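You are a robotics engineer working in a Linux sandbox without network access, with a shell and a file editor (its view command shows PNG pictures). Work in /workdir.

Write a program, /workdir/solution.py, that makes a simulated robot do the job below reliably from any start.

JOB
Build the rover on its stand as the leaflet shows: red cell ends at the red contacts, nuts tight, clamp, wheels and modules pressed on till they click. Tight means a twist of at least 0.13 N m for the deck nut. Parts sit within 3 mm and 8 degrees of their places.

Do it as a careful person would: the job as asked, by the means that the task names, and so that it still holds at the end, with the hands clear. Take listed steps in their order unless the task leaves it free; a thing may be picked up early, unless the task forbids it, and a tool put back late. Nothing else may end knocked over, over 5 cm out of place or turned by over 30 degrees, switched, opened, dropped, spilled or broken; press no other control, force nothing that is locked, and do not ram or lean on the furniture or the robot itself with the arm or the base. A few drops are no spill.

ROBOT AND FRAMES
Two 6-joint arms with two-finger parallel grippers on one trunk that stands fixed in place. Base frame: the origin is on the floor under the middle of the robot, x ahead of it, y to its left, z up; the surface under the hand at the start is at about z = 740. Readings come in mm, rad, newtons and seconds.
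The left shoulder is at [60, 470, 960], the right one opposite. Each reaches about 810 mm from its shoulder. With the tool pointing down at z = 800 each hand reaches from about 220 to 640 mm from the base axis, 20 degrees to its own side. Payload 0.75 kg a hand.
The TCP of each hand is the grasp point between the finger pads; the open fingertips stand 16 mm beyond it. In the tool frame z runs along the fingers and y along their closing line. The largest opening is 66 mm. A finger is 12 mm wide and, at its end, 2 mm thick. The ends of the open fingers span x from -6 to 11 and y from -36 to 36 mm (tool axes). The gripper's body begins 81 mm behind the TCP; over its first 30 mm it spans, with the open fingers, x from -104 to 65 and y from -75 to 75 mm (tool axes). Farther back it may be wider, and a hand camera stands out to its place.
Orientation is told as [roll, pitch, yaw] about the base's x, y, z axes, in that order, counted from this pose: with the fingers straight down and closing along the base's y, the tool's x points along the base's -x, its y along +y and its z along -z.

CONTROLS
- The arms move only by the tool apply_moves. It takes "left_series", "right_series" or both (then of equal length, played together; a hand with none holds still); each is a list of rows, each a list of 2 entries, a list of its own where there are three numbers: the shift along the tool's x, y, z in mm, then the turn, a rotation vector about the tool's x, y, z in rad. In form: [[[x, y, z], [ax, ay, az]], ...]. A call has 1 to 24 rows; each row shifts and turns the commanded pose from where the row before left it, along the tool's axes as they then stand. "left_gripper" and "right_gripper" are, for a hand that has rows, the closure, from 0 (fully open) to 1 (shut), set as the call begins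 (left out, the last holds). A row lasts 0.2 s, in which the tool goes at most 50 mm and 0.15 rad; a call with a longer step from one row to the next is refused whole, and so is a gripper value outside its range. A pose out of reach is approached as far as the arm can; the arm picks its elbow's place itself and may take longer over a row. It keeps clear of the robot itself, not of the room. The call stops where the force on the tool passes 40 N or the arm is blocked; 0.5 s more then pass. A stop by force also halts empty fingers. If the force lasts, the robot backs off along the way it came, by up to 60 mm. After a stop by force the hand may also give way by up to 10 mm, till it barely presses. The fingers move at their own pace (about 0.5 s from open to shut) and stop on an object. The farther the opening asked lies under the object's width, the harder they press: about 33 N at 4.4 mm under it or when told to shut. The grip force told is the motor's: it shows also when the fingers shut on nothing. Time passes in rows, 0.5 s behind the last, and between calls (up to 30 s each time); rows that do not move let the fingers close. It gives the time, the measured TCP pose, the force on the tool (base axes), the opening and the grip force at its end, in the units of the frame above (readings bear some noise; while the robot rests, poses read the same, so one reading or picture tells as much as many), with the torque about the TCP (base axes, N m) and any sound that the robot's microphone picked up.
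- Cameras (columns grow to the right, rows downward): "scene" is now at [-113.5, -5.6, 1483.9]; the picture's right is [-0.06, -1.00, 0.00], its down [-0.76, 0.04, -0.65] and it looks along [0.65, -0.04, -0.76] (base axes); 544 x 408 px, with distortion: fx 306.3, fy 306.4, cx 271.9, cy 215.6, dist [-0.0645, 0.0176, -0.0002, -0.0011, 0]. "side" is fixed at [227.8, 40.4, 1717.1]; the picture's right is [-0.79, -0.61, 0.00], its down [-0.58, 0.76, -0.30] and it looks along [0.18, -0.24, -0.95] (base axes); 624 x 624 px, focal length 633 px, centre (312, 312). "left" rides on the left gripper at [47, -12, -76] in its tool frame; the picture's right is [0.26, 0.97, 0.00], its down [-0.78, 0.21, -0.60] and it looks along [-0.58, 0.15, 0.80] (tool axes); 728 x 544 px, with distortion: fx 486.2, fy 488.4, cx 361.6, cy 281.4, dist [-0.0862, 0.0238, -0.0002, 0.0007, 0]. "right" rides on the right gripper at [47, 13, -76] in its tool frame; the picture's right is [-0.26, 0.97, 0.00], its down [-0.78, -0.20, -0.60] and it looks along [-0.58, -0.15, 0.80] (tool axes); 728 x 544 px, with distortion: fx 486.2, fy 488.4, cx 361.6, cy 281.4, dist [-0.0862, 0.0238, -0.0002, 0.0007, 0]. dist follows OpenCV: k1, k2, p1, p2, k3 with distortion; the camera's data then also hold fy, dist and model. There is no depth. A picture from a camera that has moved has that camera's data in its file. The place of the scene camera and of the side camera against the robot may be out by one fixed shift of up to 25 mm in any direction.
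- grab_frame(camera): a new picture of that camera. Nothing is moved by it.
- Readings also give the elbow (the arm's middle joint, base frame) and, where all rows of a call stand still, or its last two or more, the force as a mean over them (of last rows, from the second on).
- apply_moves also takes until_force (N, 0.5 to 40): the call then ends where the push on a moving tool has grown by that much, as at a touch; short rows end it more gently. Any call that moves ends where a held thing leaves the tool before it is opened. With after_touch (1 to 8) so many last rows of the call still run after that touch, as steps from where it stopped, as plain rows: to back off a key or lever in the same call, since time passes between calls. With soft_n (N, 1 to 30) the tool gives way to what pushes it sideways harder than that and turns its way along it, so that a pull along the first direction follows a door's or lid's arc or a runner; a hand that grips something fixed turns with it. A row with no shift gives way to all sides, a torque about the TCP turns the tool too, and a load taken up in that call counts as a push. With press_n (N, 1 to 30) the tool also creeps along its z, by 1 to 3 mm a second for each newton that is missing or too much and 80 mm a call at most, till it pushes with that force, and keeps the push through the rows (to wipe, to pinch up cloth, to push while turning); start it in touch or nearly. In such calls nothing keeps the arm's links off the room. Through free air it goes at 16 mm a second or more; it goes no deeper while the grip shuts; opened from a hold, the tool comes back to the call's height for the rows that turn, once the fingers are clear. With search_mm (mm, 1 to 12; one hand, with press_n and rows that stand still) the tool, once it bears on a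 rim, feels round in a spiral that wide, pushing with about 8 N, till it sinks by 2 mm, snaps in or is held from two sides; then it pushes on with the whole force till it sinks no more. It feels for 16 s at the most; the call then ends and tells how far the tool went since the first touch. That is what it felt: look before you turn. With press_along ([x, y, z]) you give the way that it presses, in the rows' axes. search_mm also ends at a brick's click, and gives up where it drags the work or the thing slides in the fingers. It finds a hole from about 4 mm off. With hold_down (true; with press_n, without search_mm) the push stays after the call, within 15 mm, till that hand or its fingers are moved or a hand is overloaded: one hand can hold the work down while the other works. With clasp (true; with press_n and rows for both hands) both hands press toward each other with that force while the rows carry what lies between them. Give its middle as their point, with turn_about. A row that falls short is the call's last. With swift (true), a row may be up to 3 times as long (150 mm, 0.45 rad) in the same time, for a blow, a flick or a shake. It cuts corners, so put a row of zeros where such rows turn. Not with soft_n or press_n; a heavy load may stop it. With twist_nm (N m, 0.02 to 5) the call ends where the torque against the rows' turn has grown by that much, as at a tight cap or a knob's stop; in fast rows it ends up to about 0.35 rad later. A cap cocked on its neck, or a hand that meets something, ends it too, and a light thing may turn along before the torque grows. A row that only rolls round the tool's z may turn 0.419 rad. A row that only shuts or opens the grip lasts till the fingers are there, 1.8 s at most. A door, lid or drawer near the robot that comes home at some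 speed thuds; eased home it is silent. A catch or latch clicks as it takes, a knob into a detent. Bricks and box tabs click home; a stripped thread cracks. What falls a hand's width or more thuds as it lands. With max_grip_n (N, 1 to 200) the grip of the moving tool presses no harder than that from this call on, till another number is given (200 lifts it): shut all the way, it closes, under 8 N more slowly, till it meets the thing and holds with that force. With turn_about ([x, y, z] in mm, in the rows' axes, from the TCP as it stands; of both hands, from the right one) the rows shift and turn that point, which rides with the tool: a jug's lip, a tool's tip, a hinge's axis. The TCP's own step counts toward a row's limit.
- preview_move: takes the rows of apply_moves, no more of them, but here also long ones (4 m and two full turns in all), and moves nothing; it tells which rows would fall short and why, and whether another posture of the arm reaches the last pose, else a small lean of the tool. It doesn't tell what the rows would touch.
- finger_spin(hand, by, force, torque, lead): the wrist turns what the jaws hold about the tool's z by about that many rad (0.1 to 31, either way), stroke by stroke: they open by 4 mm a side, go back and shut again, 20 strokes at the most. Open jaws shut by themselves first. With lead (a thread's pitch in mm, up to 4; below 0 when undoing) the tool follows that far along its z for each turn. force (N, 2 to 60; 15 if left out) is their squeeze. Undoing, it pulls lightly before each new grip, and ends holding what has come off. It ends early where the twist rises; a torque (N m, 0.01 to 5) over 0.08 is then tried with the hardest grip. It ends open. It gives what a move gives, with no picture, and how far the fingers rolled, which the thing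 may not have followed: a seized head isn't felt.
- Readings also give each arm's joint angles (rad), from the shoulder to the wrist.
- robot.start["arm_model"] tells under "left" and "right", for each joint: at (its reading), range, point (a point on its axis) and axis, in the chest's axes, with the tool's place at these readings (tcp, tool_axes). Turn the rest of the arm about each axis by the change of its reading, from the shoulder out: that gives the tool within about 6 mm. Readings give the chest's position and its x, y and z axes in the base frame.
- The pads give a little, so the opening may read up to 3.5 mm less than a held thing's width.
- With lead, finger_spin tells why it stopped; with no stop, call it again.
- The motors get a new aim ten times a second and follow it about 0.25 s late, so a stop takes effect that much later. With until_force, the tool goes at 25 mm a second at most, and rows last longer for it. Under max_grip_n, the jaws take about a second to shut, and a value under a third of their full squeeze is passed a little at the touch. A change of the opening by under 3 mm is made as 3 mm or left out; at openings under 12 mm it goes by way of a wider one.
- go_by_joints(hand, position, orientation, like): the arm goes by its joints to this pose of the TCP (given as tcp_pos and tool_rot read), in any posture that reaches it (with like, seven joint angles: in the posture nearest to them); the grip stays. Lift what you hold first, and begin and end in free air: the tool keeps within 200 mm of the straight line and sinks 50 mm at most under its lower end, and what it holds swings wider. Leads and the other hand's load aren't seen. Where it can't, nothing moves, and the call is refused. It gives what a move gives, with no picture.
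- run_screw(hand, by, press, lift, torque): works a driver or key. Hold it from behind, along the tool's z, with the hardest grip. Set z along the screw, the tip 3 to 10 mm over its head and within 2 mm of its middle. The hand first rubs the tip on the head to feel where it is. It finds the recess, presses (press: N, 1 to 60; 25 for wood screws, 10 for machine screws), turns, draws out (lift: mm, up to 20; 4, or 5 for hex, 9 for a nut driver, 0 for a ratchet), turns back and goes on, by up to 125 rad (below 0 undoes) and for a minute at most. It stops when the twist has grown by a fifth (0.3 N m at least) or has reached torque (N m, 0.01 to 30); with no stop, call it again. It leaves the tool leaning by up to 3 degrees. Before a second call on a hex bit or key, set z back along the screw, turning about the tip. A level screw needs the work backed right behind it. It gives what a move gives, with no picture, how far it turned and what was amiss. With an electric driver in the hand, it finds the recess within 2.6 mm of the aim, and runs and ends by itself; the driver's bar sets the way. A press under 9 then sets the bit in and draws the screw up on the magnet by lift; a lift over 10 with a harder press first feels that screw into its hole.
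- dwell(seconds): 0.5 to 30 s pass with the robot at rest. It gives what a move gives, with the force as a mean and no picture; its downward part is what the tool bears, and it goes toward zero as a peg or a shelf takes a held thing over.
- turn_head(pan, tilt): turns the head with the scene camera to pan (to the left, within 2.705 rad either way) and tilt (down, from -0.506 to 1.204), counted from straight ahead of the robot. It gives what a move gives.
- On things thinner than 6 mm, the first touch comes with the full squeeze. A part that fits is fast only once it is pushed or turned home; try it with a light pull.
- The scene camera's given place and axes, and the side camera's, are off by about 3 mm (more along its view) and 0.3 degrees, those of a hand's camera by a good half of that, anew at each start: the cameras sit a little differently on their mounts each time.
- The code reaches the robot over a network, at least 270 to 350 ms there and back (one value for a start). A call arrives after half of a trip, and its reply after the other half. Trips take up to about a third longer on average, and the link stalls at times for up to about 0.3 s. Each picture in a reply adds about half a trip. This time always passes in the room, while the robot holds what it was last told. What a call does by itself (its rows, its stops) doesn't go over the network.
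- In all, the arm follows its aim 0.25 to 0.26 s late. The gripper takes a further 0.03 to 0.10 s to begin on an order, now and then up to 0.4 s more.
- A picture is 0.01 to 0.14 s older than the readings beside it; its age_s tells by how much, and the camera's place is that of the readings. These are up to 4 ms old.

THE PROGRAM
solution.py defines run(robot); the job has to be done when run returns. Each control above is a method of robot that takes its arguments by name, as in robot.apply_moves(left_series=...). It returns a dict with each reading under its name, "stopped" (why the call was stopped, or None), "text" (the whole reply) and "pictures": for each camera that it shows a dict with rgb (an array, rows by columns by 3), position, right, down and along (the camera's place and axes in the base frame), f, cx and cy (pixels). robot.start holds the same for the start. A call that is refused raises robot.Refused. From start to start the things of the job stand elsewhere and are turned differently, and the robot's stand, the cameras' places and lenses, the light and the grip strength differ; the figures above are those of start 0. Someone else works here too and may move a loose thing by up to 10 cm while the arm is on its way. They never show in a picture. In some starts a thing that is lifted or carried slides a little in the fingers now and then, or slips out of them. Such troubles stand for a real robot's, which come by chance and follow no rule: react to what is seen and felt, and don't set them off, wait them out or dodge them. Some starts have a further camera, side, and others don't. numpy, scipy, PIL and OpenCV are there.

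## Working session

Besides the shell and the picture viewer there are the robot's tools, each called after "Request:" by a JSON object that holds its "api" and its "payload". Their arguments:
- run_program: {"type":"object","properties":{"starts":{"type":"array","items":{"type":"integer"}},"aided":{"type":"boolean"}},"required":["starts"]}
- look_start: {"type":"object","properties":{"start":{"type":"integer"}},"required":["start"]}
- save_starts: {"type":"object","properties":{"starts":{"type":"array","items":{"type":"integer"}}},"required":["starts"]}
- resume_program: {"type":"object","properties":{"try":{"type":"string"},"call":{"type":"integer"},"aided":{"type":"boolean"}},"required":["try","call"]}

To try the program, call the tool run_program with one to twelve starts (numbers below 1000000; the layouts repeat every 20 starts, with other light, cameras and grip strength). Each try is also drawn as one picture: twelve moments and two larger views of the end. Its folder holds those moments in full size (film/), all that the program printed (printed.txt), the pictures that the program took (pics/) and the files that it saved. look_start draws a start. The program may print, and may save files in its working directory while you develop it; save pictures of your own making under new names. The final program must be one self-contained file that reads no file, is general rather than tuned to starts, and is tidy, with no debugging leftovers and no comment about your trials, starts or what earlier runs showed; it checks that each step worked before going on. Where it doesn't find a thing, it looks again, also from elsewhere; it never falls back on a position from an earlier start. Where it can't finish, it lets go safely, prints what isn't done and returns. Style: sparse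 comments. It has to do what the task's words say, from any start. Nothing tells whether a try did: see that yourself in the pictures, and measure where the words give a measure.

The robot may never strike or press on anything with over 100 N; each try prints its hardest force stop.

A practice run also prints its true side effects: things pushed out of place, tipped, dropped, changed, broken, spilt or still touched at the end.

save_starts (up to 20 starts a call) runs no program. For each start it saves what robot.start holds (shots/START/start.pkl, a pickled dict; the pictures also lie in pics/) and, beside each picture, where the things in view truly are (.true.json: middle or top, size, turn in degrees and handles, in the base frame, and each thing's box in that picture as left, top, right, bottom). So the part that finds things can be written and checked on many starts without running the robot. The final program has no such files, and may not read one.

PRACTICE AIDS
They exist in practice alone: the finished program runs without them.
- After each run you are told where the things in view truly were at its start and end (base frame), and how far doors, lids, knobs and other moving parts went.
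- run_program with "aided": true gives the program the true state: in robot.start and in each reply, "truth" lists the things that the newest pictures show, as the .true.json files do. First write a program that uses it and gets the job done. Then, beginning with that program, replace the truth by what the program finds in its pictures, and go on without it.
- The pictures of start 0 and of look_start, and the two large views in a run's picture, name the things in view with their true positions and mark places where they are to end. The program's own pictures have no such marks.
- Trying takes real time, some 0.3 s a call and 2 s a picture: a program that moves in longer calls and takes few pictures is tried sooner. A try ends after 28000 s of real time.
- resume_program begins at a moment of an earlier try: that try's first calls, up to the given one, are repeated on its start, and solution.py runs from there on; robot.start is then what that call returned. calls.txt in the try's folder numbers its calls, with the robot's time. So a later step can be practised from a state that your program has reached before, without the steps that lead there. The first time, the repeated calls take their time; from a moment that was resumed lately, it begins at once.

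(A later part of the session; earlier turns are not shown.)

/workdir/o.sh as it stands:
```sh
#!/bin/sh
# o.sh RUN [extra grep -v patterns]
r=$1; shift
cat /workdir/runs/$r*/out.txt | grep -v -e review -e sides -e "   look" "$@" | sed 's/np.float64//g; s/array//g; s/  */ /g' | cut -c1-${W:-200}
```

```bash
cd /workdir; W=170 ./o.sh 024 -e " to " -e " load " -e "at grasp" -e width | cut -c1-170 | awk 'NR>8' | head -170
```

```text
431 == saved 10 call 431 real 29 cpu 3
431 plan deck left True ((1.196494434464193), 0) [ 0.2 -0.74 -0.64] [ 0.19 -0.74 -0.64] [ 0.23 0.4 60.1 ] [-2.74 6.49 14.33]
461 seated True ((0.16269248886397492), ([0.18, 0.53, 0. ]))
466 inspect (900, (0.56), ([ 0.23, -0.21, 0.37, -3.6 , -0.74, -3.52])) (900, (0.56), ([ 0.23, -0.2 , 0.39, -3.4 , -0.48, -3.6 ]))
466 DONE deck
466 == saved 11 call 466 real 69 cpu 9
466 plan nut right True ((0.3905487339292533), 0) [ 0.12 -0.12 -0.98] [ 0.09 -0.15 -0.98] [ 73.09 -34.02 73.1 ] [ 4.99 0. 11.28]
482 mark 17 0.33 [-0.03 -0.54 -0. ]
485 mark 0 0.00 [0. 0. 0.]
490 mark 0 0.00 [0. 0. 0.]
490 seated True ((0.968164748870521), ([-0.22, -0.57, 0. ]))
495 mark 0 0.00 [0. 0. 0.]
495 inspect (92, (0.55), ([ 0.14, 0.39, -0.1 , 1.25, 1.06, -0. ])) (93, (0.61), ([ 0.21, 0.38, -0.75, 19.63, 11.03, -0.07]))
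495 DONE nut
495 == saved 12 call 495 real 93 cpu 12
495 plan nut right True ((0.3904570972858595), 0) [-0.17 0. -0.98] [ 0.17 -0. -0.98] [73.04 35.52 73.1 ] [ 4.99 0. 11.28]
508 mark 17 0.19 [ 0.1 0.09 -0. ]
511 mark 0 0.00 [0. 0. 0.]
516 mark 0 0.00 [0. 0. 0.]
516 seated True ((-0.5872567032963758), ([-0.38, -0.56, 0. ]))
521 mark 0 0.00 [0. 0. 0.]
521 inspect (92, (0.5), ([ 0.1 , 0.46, -0.1 , 0.88, 1.2 , -0. ])) (92, (0.55), ([ 0.28, 0.42, -1.15, 12.78, -4.45, -0.02]))
521 DONE nut
521 == saved 13 call 521 real 117 cpu 15
521 plan nut right True ((0.42267924189235706), 0) [-0.21 -0.05 -0.98] [ 0.24 -0.24 -0.94] [-72.13 -44.02 73.11] [ 6.52 0. 10.27]
534 mark 0 0.00 [0. 0. 0.]
537 mark 0 0.00 [0. 0. 0.]
544 mark 0 0.00 [0. 0. 0.]
544 seated True ((0.8921917721824002), ([-0.19, 0.74, 0. ]))
549 mark 0 0.00 [0. 0. 0.]
549 inspect (83, (0.37), ([ 0.43, -0.24, 0.07, -0.53, 0.66, -0. ])) (71, (0.48), ([ 0.48, -0.2 , 1.06, -11.27, 3.29, 0.08]))
549 DONE nut
549 == saved 14 call 549 real 142 cpu 18
549 plan nut right True ((0.38774576855370557), 0) [-0.23 -0.03 -0.97] [ 0.24 -0.24 -0.94] [-73.94 42.97 73.11] [ 6.52 0. 10.27]
563 mark 0 0.00 [0. 0. 0.]
566 mark 0 0.00 [0. 0. 0.]
571 mark 0 0.00 [0. 0. 0.]
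571 seated True ((0.533499410516427), ([0.45, 0.51, 0. ]))
576 mark 0 0.00 [0. 0. 0.]
576 inspect (78, (0.52), ([-0.03, -0.75, 0.1 , -0.25, 0.09, 0. ])) (71, (0.6), ([-0.04, -0.76, 0.82, -7.4 , 2.39, 0. ]))
576 DONE nut
576 == saved 15 call 576 real 166 cpu 21
577 NUT 13 22 [-0.19 0.53 -0.83] [([484.0, -105.0, 820.0], -167.0, 0)]
584 stroke 21 8 start 1.0 [ 0.94 -0.98 -1.98] twist 0.048 w 21.4 [-2.9 -6.4 -1.3] [-1.56 1.55 2.4 0.18 1.3 -0.04]
587 2.4 [([484.0, -105.0, 819.0], 57.0, 0)]
593 stroke 21 8 start 1.0 [ 1.39 -1.53 1.12] twist 0.001 w 21.1 [-3.6 -7.5 1. ] [-1.78 0.36 2.03 -0.04 1.52 -0. ]
596 4.7 [([484.0, -106.0, 819.0], -76.0, 0)]
598 stroke 21 8 start 1.0 [ 1.78 -2.14 0.85] twist -0.038 w 21.4 [-3.5 -5. 1.3] [-0.8 -0.07 1.32 0.06 1.06 0.03]
601 7.1 [([484.0, -106.0, 819.0], 148.0, 0)]
603 stroke 21 8 start 1.0 [ 1.86 -2.2 0.18] twist -0.036 w 21.1 [-1.8 -4.2 0.3] [-1.06 0.26 1.1 0.01 0.75 0.03]
607 stroke 21 8 start 0.7 [ 1.48 -1.85 0.38] twist 0.024 w 21.4 [-2.1 -5.5 0.9] [-1.49 0.13 1.34 -0.21 1.09 -0.02]
611 stroke 21 8 start 0.6 [ 2.02 -1.91 1.07] twist 0.023 w 21.1 [-2.8 -6.9 2.6] [-1.81 -0.6 1.29 -0.26 1.37 -0.02]
615 stroke 21 8 start 0.9 [ 0.74 -1.71 0.64] twist 0.051 w 21.8 [-2.8 -6.3 0.7] [-1.54 0.4 1.73 -0.07 1.26 -0.04]
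619 stroke 21 8 start 0.8 [ 1.38 -1.78 0.33] twist 0.036 w 20.8 [-3.3 -5.1 1.3] [-0.88 0.02 1.39 0.07 1.1 -0.03]
623 stroke 21 8 start 1.0 [ 1.41 -1.79 1.15] twist 0.035 w 21.8 [-3.3 -5.1 0.5] [-0.89 0.45 1.63 0.09 1.11 -0.03]
627 stroke 21 8 start 0.3 [ 1.66 -1.79 0.75] twist 0.073 w 21.1 [-3.7 -5.2 0.8] [-0.78 0.39 1.7 0.14 1.19 -0.06]
631 stroke 21 8 start 0.5 [ 1.34 -1.88 0.55] twist 0.053 w 21.4 [-2.7 -5.4 0.6] [-1.21 0.37 1.55 -0.07 1.11 -0.04]
636 stroke 21 8 start 0.8 [ 1.47 -1.7 0.41] twist -0.017 w 21.1 [-0.1 -4.9 -0.9] [-1.96 0.84 1.29 -0.24 0.76 0.01]
641 stroke 21 8 start 0.5 [ 0.72 -0.98 0.57] twist 0.035 w 21.8 [-3.4 -7.2 -0.2] [-1.71 1.04 2.33 0.08 1.46 -0.03]
649 stroke 21 8 start 1.0 [ 1.27 -1.41 0.08] twist 0.031 w 21.4 [-3. -4.9 1. ] [-0.91 0.14 1.37 0.01 1.06 -0.03]
654 stroke 21 8 start 0.6 [ 0.86 -1.38 -0.58] twist 0.065 w 21.4 [-2.8 -4.5 -0.6] [-0.81 0.98 1.73 0.1 0.98 -0.05]
657 35.3 [([484.0, -106.0, 815.0], -21.0, 0)]
661 stroke 20 8 start 1.0 [ 2.39 -2.15 0.41] twist 0.027 w 21.1 [-4.1 -5.3 1.7] [-0.66 -0.17 1.47 0.1 1.12 -0.02]
663 37.6 [([484.0, -106.0, 815.0], -151.0, 0)]
666 stroke 4 16 start 0.7 [ 0. -0.15 0.54] twist 0.051 w 20.8 [ 6.8 2.7 -5. ] [-1.16 1.91 -0.7 -0.13 -1.14 -0.04]
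668 [([484.0, -106.0, 815.0], -174.0, 0)]
671 stroke 4 16 start 0.4 [ 0.14 -0.45 0.81] twist 0.288 w 20.8 [ 5.8 1.7 -5. ] [-1.07 2.05 -0.28 -0.44 -0.92 -0.24]
673 [([484.0, -106.0, 815.0], 162.0, 0)]
676 stroke 4 16 start 1.0 [ 0.09 -1.45 -0.11] twist 0.191 w 20.8 [ 7. 2.6 -5.5] [-1.1 2.2 -0.55 -0.27 -1.04 -0.16]
678 [([484.0, -106.0, 815.0], 161.0, 0)]
679 stroke 4 16 start 0.6 [ 0.03 -1.72 0.53] twist 0.207 w 20.8 [ 6.2 2.1 -5.6] [-1.04 2.32 -0.26 -0.31 -0.92 -0.17]
681 [([484.0, -106.0, 815.0], 160.0, 0)]
682 stroke 4 20 start 0.7 [ 0.49 -0.21 1.36] twist 0.139 w 20.8 [ 8.1 3.6 -5.8] [-1.13 2.19 -0.92 -0.14 -1.28 -0.12]
684 [([484.0, -106.0, 815.0], 160.0, 0)]
685 stroke 4 20 start 0.7 [ 0.47 -0.2 2.37] twist 0.213 w 20.8 [ 6.6 2.8 -4.8] [-0.86 1.85 -0.7 -0.18 -0.96 -0.18]
687 [([485.0, -106.0, 815.0], 159.0, 0)]
688 stroke 4 25 start 0.7 [ 0.57 -0.42 1.46] twist 0.176 w 20.8 [ 7.2 4.8 -5.4] [-0.37 1.87 -1.12 -0.03 -1.28 -0.15]
690 [([484.0, -106.0, 815.0], 155.0, 0)]
691 stroke 4 25 start 1.0 [ 0.86 -1.11 0.77] twist 0.247 w 21.1 [ 6.8 3.2 -5.2] [-0.76 2.02 -0.69 -0.25 -1.03 -0.2 ]
693 [([484.0, -106.0, 815.0], 147.0, 0)]
694 stroke 4 33 start 0.6 [ 0.13 -0.25 1.3 ] twist 0.489 w 20.5 [ 7.8 4.3 -4.7] [-0.44 1.53 -1.35 -0.23 -1.15 -0.4 ]
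696 [([484.0, -106.0, 815.0], 137.0, 0)]
697 stroke 4 33 start 0.7 [ 0.52 -0.68 1.07] twist 0.317 w 20.5 [ 7.5 2.7 -4.4] [-1.06 1.65 -0.95 -0.28 -0.98 -0.26]
699 [([484.0, -106.0, 815.0], 136.0, 0)]
700 stroke 4 200 start 0.8 [ 0.57 -0.8 0.79] twist 0.480 w 20.5 [ 9.3 5.5 -5.7] [-0.44 1.86 -1.63 -0.17 -1.39 -0.4 ]
702 [([484.0, -106.0, 815.0], 136.0, 0)]
703 stroke 4 200 start 1.0 [0.59 0.26 1.19] twist 0.360 w 20.5 [ 8.8 4.3 -4.9] [-0.9 1.55 -1.55 -0.15 -1.37 -0.3 ]
705 [([484.0, -106.0, 815.0], 135.0, 0)]
707 == saved n13 call 707 real 405 cpu 22
708 NUT 14 22 [-0.71 -0.34 -0.62] [([337.0, -183.0, 820.0], 125.0, 0)]
715 stroke 21 8 start 1.0 [-0.1 2.11 -0.48] twist 0.045 w 21.1 [ 1.2 -0.5 -5.6] [-0.33 2. 0.98 -0.17 -0.77 -0.03]
717 2.4 [([339.0, -184.0, 819.0], -8.0, 0)]
720 stroke 21 8 start 0.3 [-0.65 2.46 0.14] twist 0.099 w 21.4 [ 0.8 -0.1 -4.4] [-0.14 1.54 0.74 -0.17 -0.58 -0.06]
722 4.7 [([339.0, -183.0, 819.0], -141.0, 0)]
725 stroke 21 8 start 0.8 [-0.55 2.24 -0.86] twist 0.107 w 20.8 [-0.3 -0.7 -4.8] [-0.01 1.8 1.27 -0.29 -0.61 -0.07]
727 7.1 [([339.0, -184.0, 819.0], 85.0, 0)]
731 stroke 21 8 start 1.1 [-0.38 2.49 -0.11] twist 0.084 w 21.4 [ 0.1 0.2 -4.3] [ 0.11 1.54 0.88 -0.22 -0.49 -0.05]
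734 stroke 21 8 start 1.1 [-0.61 2.85 -0.6 ] twist 0.222 w 20.8 [ 1.4 0.8 -6.2] [-0. 2.04 0.72 -0.23 -0.73 -0.14]
737 stroke 21 8 start 0.5 [-0.67 2.38 0.09] twist 0.009 w 21.4 [-0.9 0. -3.3] [ 0.32 1.5 1.24 -0.33 -0.53 -0.01]
740 stroke 21 8 start 0.9 [-0.42 2.82 -0.27] twist 0.115 w 21.1 [-1. 0.7 -5.9] [ 0.59 2.23 1.53 -0.44 -0.57 -0.07]
743 stroke 21 8 start 0.9 [-0.33 2.91 -0.49] twist 0.082 w 21.4 [ 1.9 0.8 -6.7] [-0.17 2.21 0.69 -0.13 -0.78 -0.05]
746 stroke 21 8 start 0.3 [-0.65 2.74 -0.09] twist 0.153 w 21.1 [ 0. -0.3 -4.7] [ 0.03 1.74 1.1 -0.29 -0.63 -0.1 ]
749 stroke 21 8 start 0.6 [-0.17 2.68 -0.27] twist -0.032 w 21.4 [ 1. 0.6 -4.9] [-0.05 1.89 0.86 -0.16 -0.8 0.02]
752 stroke 21 8 start 0.9 [-0.26 3.31 -0.71] twist 0.148 w 21.1 [ 1.5 0.5 -4.7] [-0.19 1.51 0.41 -0.1 -0.62 -0.09]
755 stroke 21 8 start 0.6 [-0.38 2.81 -0.34] twist 0.100 w 21.4 [ 0.3 0.2 -4.8] [ 0.02 1.76 0.96 -0.22 -0.7 -0.06]
758 stroke 21 8 start 0.4 [-0.22 2.48 -0.38] twist 0.127 w 21.1 [ 2.3 -0.4 -4.5] [-0.64 1.42 0.27 0.01 -0.72 -0.08]
761 stroke 21 8 start 1.0 [-0.02 2.3 -0.34] twist 0.132 w 21.1 [ 1.7 -0.8 -5.6] [-0.6 1.9 0.79 -0.09 -0.89 -0.08]
764 stroke 21 8 start 0.3 [-0.39 2.54 -0.43] twist 0.196 w 21.4 [ 0.7 -0.4 -5.4] [-0.16 1.89 0.99 -0.25 -0.74 -0.12]
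766 35.3 [([339.0, -183.0, 815.0], -82.0, 0)]
769 stroke 20 8 start 0.8 [-0.01 2.56 0.32] twist 0.085 w 21.1 [ 1.8 -0.4 -6.2] [-0.45 2.16 0.83 -0.22 -0.92 -0.05]
771 37.6 [([339.0, -184.0, 815.0], 151.0, 0)]
773 stroke 4 16 start 0.5 [0.36 0.84 1.2 ] twist 0.010 w 21.1 [ 4.9 4.2 -4.8] [-0.05 1.17 -1.05 -0.04 -1.5 -0.01]
775 [([339.0, -185.0, 815.0], 128.0, 0)]
776 stroke 4 16 start 1.0 [-0.25 1.81 1.59] twist 0.082 w 20.8 [ 5.4 4.1 -5.3] [-0.09 1.35 -1.07 -0.25 -1.55 -0.05]
778 [([339.0, -184.0, 815.0], 105.0, 0)]
779 stroke 4 16 start 0.5 [0.01 1.63 0.78] twist 0.026 w 21.1 [ 6.5 4.8 -5.2] [-0.31 1.11 -1.47 -0.1 -1.79 -0.02]
781 [([339.0, -184.0, 815.0], 100.0, 0)]
782 stroke 4 16 start 0.7 [-1.54 2.45 1.09] twist 0.111 w 21.1 [ 4.2 4.2 -3.9] [ 0.17 0.9 -1. 0.1 -1.26 -0.07]
784 [([339.0, -183.0, 815.0], 94.0, 0)]
785 stroke 4 20 start 0.8 [-1.29 3.18 1.58] twist 0.179 w 21.1 [ 5.9 3.8 -4.9] [-0.41 1.13 -1.22 -0.13 -1.54 -0.11]
787 [([338.0, -183.0, 815.0], 92.0, 0)]
789 stroke 4 20 start 0.4 [-1.57 2.92 1.7 ] twist 0.228 w 21.1 [ 4.5 5.7 -4.7] [ 0.59 1.06 -1.21 0.25 -1.53 -0.14]
791 [([338.0, -183.0, 815.0], 91.0, 0)]
792 stroke 4 25 start 0.8 [-1.45 3.35 1.63] twist 0.281 w 20.8 [ 6. 4.8 -4.5] [-0.02 0.89 -1.44 -0.03 -1.55 -0.17]
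794 [([338.0, -183.0, 815.0], 82.0, 0)]
796 stroke 4 25 start 0.9 [-1.09 3.21 2.4 ] twist 0.238 w 20.8 [ 5.2 4.4 -4.8] [ 0.12 1.17 -1.11 -0.11 -1.42 -0.15]
798 [([338.0, -183.0, 815.0], 82.0, 0)]
802 stroke 4 33 start 1.0 [-0.76 3.47 1.5 ] twist 0.308 w 20.5 [ 6. 4. -4.5] [-0.15 0.95 -1.31 -0.27 -1.44 -0.19]
804 [([338.0, -183.0, 815.0], 80.0, 0)]
805 stroke 4 33 start 0.7 [-0.97 3.42 1.36] twist 0.365 w 20.5 [ 5.5 4.1 -4.7] [ 0.04 1.1 -1.17 -0.21 -1.39 -0.23]
807 [([338.0, -183.0, 815.0], 79.0, 0)]
811 stroke 4 200 start 1.0 [-0.88 3.13 1.27] twist 0.310 w 20.5 [ 6.5 4.2 -4.5] [-0.24 0.88 -1.46 -0.24 -1.51 -0.19]
813 [([338.0, -183.0, 815.0], 79.0, 0)]
815 stroke 4 200 start 0.9 [-1.33 3.4 1.54] twist 0.273 w 20.5 [ 5.5 4.6 -4. ] [ 0.11 0.76 -1.36 -0.05 -1.4 -0.17]
817 [([338.0, -183.0, 815.0], 78.0, 0)]
819 == saved n14 call 819 real 661 cpu 23
820 NUT 15 53 [ 0.23 0.18 -0.96] [([339.0, -95.0, 820.0], -150.0, 0)]
829 stroke 52 8 start 0.7 [-0.04 -1.54 -2. ] twist -0.043 w 21.1 [ 3.6 1.8 -3. ] [-0.82 1.11 -0.34 -0.12 -0.37 0.04]
833 5.8 [([338.0, -95.0, 819.0], -125.0, 0)]
840 stroke 52 8 start 0.2 [ 0.36 -0.77 0.08] twist -0.069 w 21.1 [1.2 2. 0.4] [ 0.11 -0.31 -0.83 0.2 -0.27 0.07]
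847 stroke 52 8 start 0.8 [ 0.64 -0.47 0.4 ] twist -0.005 w 21.1 [ 3.2 2.7 -0.5] [-0.39 -0.13 -1.26 0.01 -0.59 0.01]
855 stroke 52 8 start 0.2 [ 0.63 -0.56 -0.22] twist -0.029 w 20.8 [ 4.3 3. -2.6] [-0.71 0.73 -1. -0.05 -0.65 0.03]
865 stroke 52 8 start 0.9 [ 0.77 -0.59 0.62] twist -0.040 w 21.1 [3.4 3.2 0.1] [-0.34 -0.49 -1.65 0.09 -0.73 0.04]
872 stroke 52 8 start 0.7 [ 0.35 -1.18 -0.49] twist -0.017 w 21.1 [ 3.2 2.4 -1.8] [-0.48 0.45 -0.84 -0.02 -0.52 0.02]
876 35.0 [([338.0, -97.0, 815.0], 18.0, 0)]
878 stroke 23 8 start 0.9 [ 0.51 -1.29 0.34] twist 0.011 w 21.1 [-3.5 -4.7 2.3] [ 0.07 -0.48 1.13 -0.12 1.08 -0.01]
881 37.6 [([338.0, -97.0, 815.0], -127.0, 0)]
882 stroke 4 16 start 0.5 [ 0.57 -0.62 0.42] twist 0.017 w 20.8 [-1.7 -3.9 2. ] [-0.36 -0.5 0.9 0.04 0.59 -0.02]
884 [([338.0, -97.0, 815.0], -153.0, 0)]
885 stroke 4 16 start 0.9 [ 0.69 -0.61 0.43] twist 0.162 w 20.8 [-1.4 -4.3 2.3] [-0.45 -0.61 0.89 -0.15 0.62 -0.16]
887 [([338.0, -97.0, 815.0], -177.0, 0)]
888 stroke 4 16 start 0.7 [ 2. -0.12 0.51] twist 0.179 w 20.8 [ 0.3 -2.8 0.9] [-0.65 -0.32 0.39 -0.29 0.22 -0.17]
890 [([338.0, -96.0, 815.0], -179.0, 0)]
891 stroke 4 16 start 1.0 [1.83 0.12 0.47] twist 0.223 w 20.8 [-0.4 -2.6 1.4] [-0.31 -0.42 0.43 -0.2 0.3 -0.21]
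893 [([338.0, -96.0, 815.0], -180.0, 0)]
894 stroke 4 20 start 0.9 [ 0.53 -0.18 0.17] twist 0.205 w 20.8 [-2.8 -4.7 2.7] [ 0.02 -0.67 1.17 0. 0.73 -0.2 ]
896 [([338.0, -96.0, 815.0], 179.0, 0)]
900 stroke 4 20 start 0.8 [ 0.49 -0.41 -0.48] twist 0.207 w 20.8 [-0.1 -2.1 -0.1] [-0.27 0.07 0.5 -0.17 0.11 -0.2 ]
902 [([338.0, -96.0, 815.0], 178.0, 0)]
904 stroke 4 25 start 0.7 [ 0.66 -0.13 0.01] twist 0.133 w 20.8 [-1.5 -5. 3. ] [-0.62 -0.83 0.95 -0.14 0.74 -0.13]
906 [([338.0, -96.0, 815.0], 175.0, 0)]
907 stroke 4 25 start 0.6 [ 0.02 -0.19 0.19] twist 0.162 w 21.1 [-1.3 -2.2 0.7] [ 0.1 -0.17 0.58 -0.02 0.22 -0.15]
909 [([338.0, -96.0, 815.0], 166.0, 0)]
910 stroke 4 33 start 0.3 [ 0.24 -0.18 0.07] twist 0.361 w 20.8 [-0.7 -3.9 0.5] [-0.39 0.15 1.14 -0.26 0.53 -0.35]
912 [([338.0, -96.0, 815.0], 157.0, 0)]
913 stroke 4 33 start 0.5 [-0.57 0.39 0.12] twist 0.372 w 20.5 [-0.4 -3.6 0.2] [-0.38 0.1 0.94 -0.28 0.33 -0.36]
915 [([338.0, -95.0, 815.0], 156.0, 0)]
916 stroke 4 200 start 0.5 [-1.12 0.04 0.03] twist 0.348 w 20.5 [-1.1 -2.7 0.8] [ 0.1 -0.25 0.6 -0.16 0.17 -0.33]
918 [([338.0, -95.0, 815.0], 155.0, 0)]
919 stroke 4 200 start 0.7 [-0.23 0.68 0.59] twist 0.388 w 20.5 [-1.9 -4.1 1.9] [ 0.05 -0.45 1. -0.15 0.52 -0.37]
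```

```bash
cd /workdir; W=330 ./o.sh 024 -e " to " -e " load " -e "at grasp" -e width | tail -32 | cut -c1-330
```

```text
1011 stroke 19 8 start 0.4 [ 0.4 0.99 -0.49] twist -0.005 w 21.1 [ 5. 3.6 -0.5] [ 0.07 -0.45 -1.74 0.09 -1.13 0. ]
1013 36.2 [([485.0, -174.0, 815.0], 55.0, 0)]
1018 stroke 12 8 start 1.0 [0.14 1.11 0.68] twist -0.010 w 21.4 [3.9 4.3 0.3] [ 0.68 -0.89 -1.87 0.24 -1.12 0.01]
1020 37.6 [([485.0, -174.0, 815.0], -22.0, 0)]
1023 stroke 4 16 start 0.6 [-0.38 0.7 -0.34] twist 0.060 w 20.8 [ 3. 2.5 -2.5] [ 0.24 0.78 -0.56 0.03 -0.78 -0.06]
1025 [([485.0, -174.0, 815.0], -48.0, 0)]
1027 stroke 4 16 start 0.8 [-1.42 0.75 0.19] twist 0.205 w 21.1 [-1. -1.2 -3.1] [-0.02 1.68 1.21 -0.2 0.18 -0.21]
1029 [([485.0, -174.0, 815.0], -71.0, 0)]
1031 stroke 4 16 start 1.1 [0.23 0.36 0.9 ] twist 0.218 w 20.8 [ 3.8 1.7 -0.6] [-0.17 -0.19 -1.1 -0.2 -0.78 -0.22]
1033 [([484.0, -174.0, 815.0], -78.0, 0)]
1035 stroke 4 16 start 0.3 [0.02 0.57 0.1 ] twist 0.291 w 20.8 [ 2.4 1.8 -0.6] [ 0.35 -0.11 -0.82 -0.06 -0.62 -0.29]
1037 [([484.0, -174.0, 815.0], -78.0, 0)]
1038 stroke 4 20 start 0.5 [-0.12 0.38 0.47] twist 0.233 w 20.8 [ 2.2 2. -1.8] [ 0.44 0.47 -0.52 -0.03 -0.66 -0.23]
1040 [([484.0, -174.0, 815.0], -79.0, 0)]
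1043 stroke 4 20 start 0.3 [-1.83 0.49 -1. ] twist 0.235 w 20.8 [-0.8 0.8 -3.2] [ 0.81 1.57 0.83 0.1 -0.06 -0.24]
1045 [([484.0, -174.0, 815.0], -80.0, 0)]
1047 stroke 4 25 start 0.8 [-0.01 0.13 0.33] twist 0.163 w 20.8 [ 1.2 -0.6 -1.3] [-0.45 0.52 0.08 -0.32 -0.2 -0.16]
1049 [([484.0, -174.0, 815.0], -84.0, 0)]
1052 stroke 4 25 start 0.7 [-0.53 0.36 -0.05] twist 0.171 w 21.1 [ 1.6 0.6 -2.1] [-0.05 0.86 0.04 -0.18 -0.34 -0.17]
1054 [([484.0, -174.0, 815.0], -92.0, 0)]
1056 stroke 4 33 start 0.8 [0.03 0.33 0.6 ] twist 0.384 w 20.5 [6.2 1.3 1.4] [-0.88 -1.38 -2.14 -0.57 -1.05 -0.38]
1058 [([484.0, -174.0, 815.0], -102.0, 0)]
1061 stroke 4 33 start 0.4 [-1.11 0.46 -0.5 ] twist 0.435 w 20.5 [ 0.2 -0.5 -2.8] [ 0.16 1.34 0.68 -0.32 -0.08 -0.43]
1063 [([484.0, -174.0, 815.0], -103.0, 0)]
1066 stroke 4 200 start 0.6 [-1.88 0.5 -0.43] twist 0.416 w 20.5 [ 0.3 -1.6 -3.2] [-0.36 1.61 0.95 -0.48 0.01 -0.42]
1068 [([484.0, -174.0, 815.0], -103.0, 0)]
1073 stroke 4 200 start 1.3 [-2.03 0.53 -0.76] twist 0.415 w 20.5 [-0.6 -0.4 0.2] [ 0.42 -0.14 0.05 -0.19 0.03 -0.41]
1075 [([484.0, -174.0, 815.0], -104.0, 0)]
1080 >> finger_spin the grip shut on nothing []
1082 >> finger_spin the grip shut on nothing []
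1084 >> finger_spin the jaws are shut, and hold nothing []
1088 == saved n12 call 1088 real 1192 cpu 26
```

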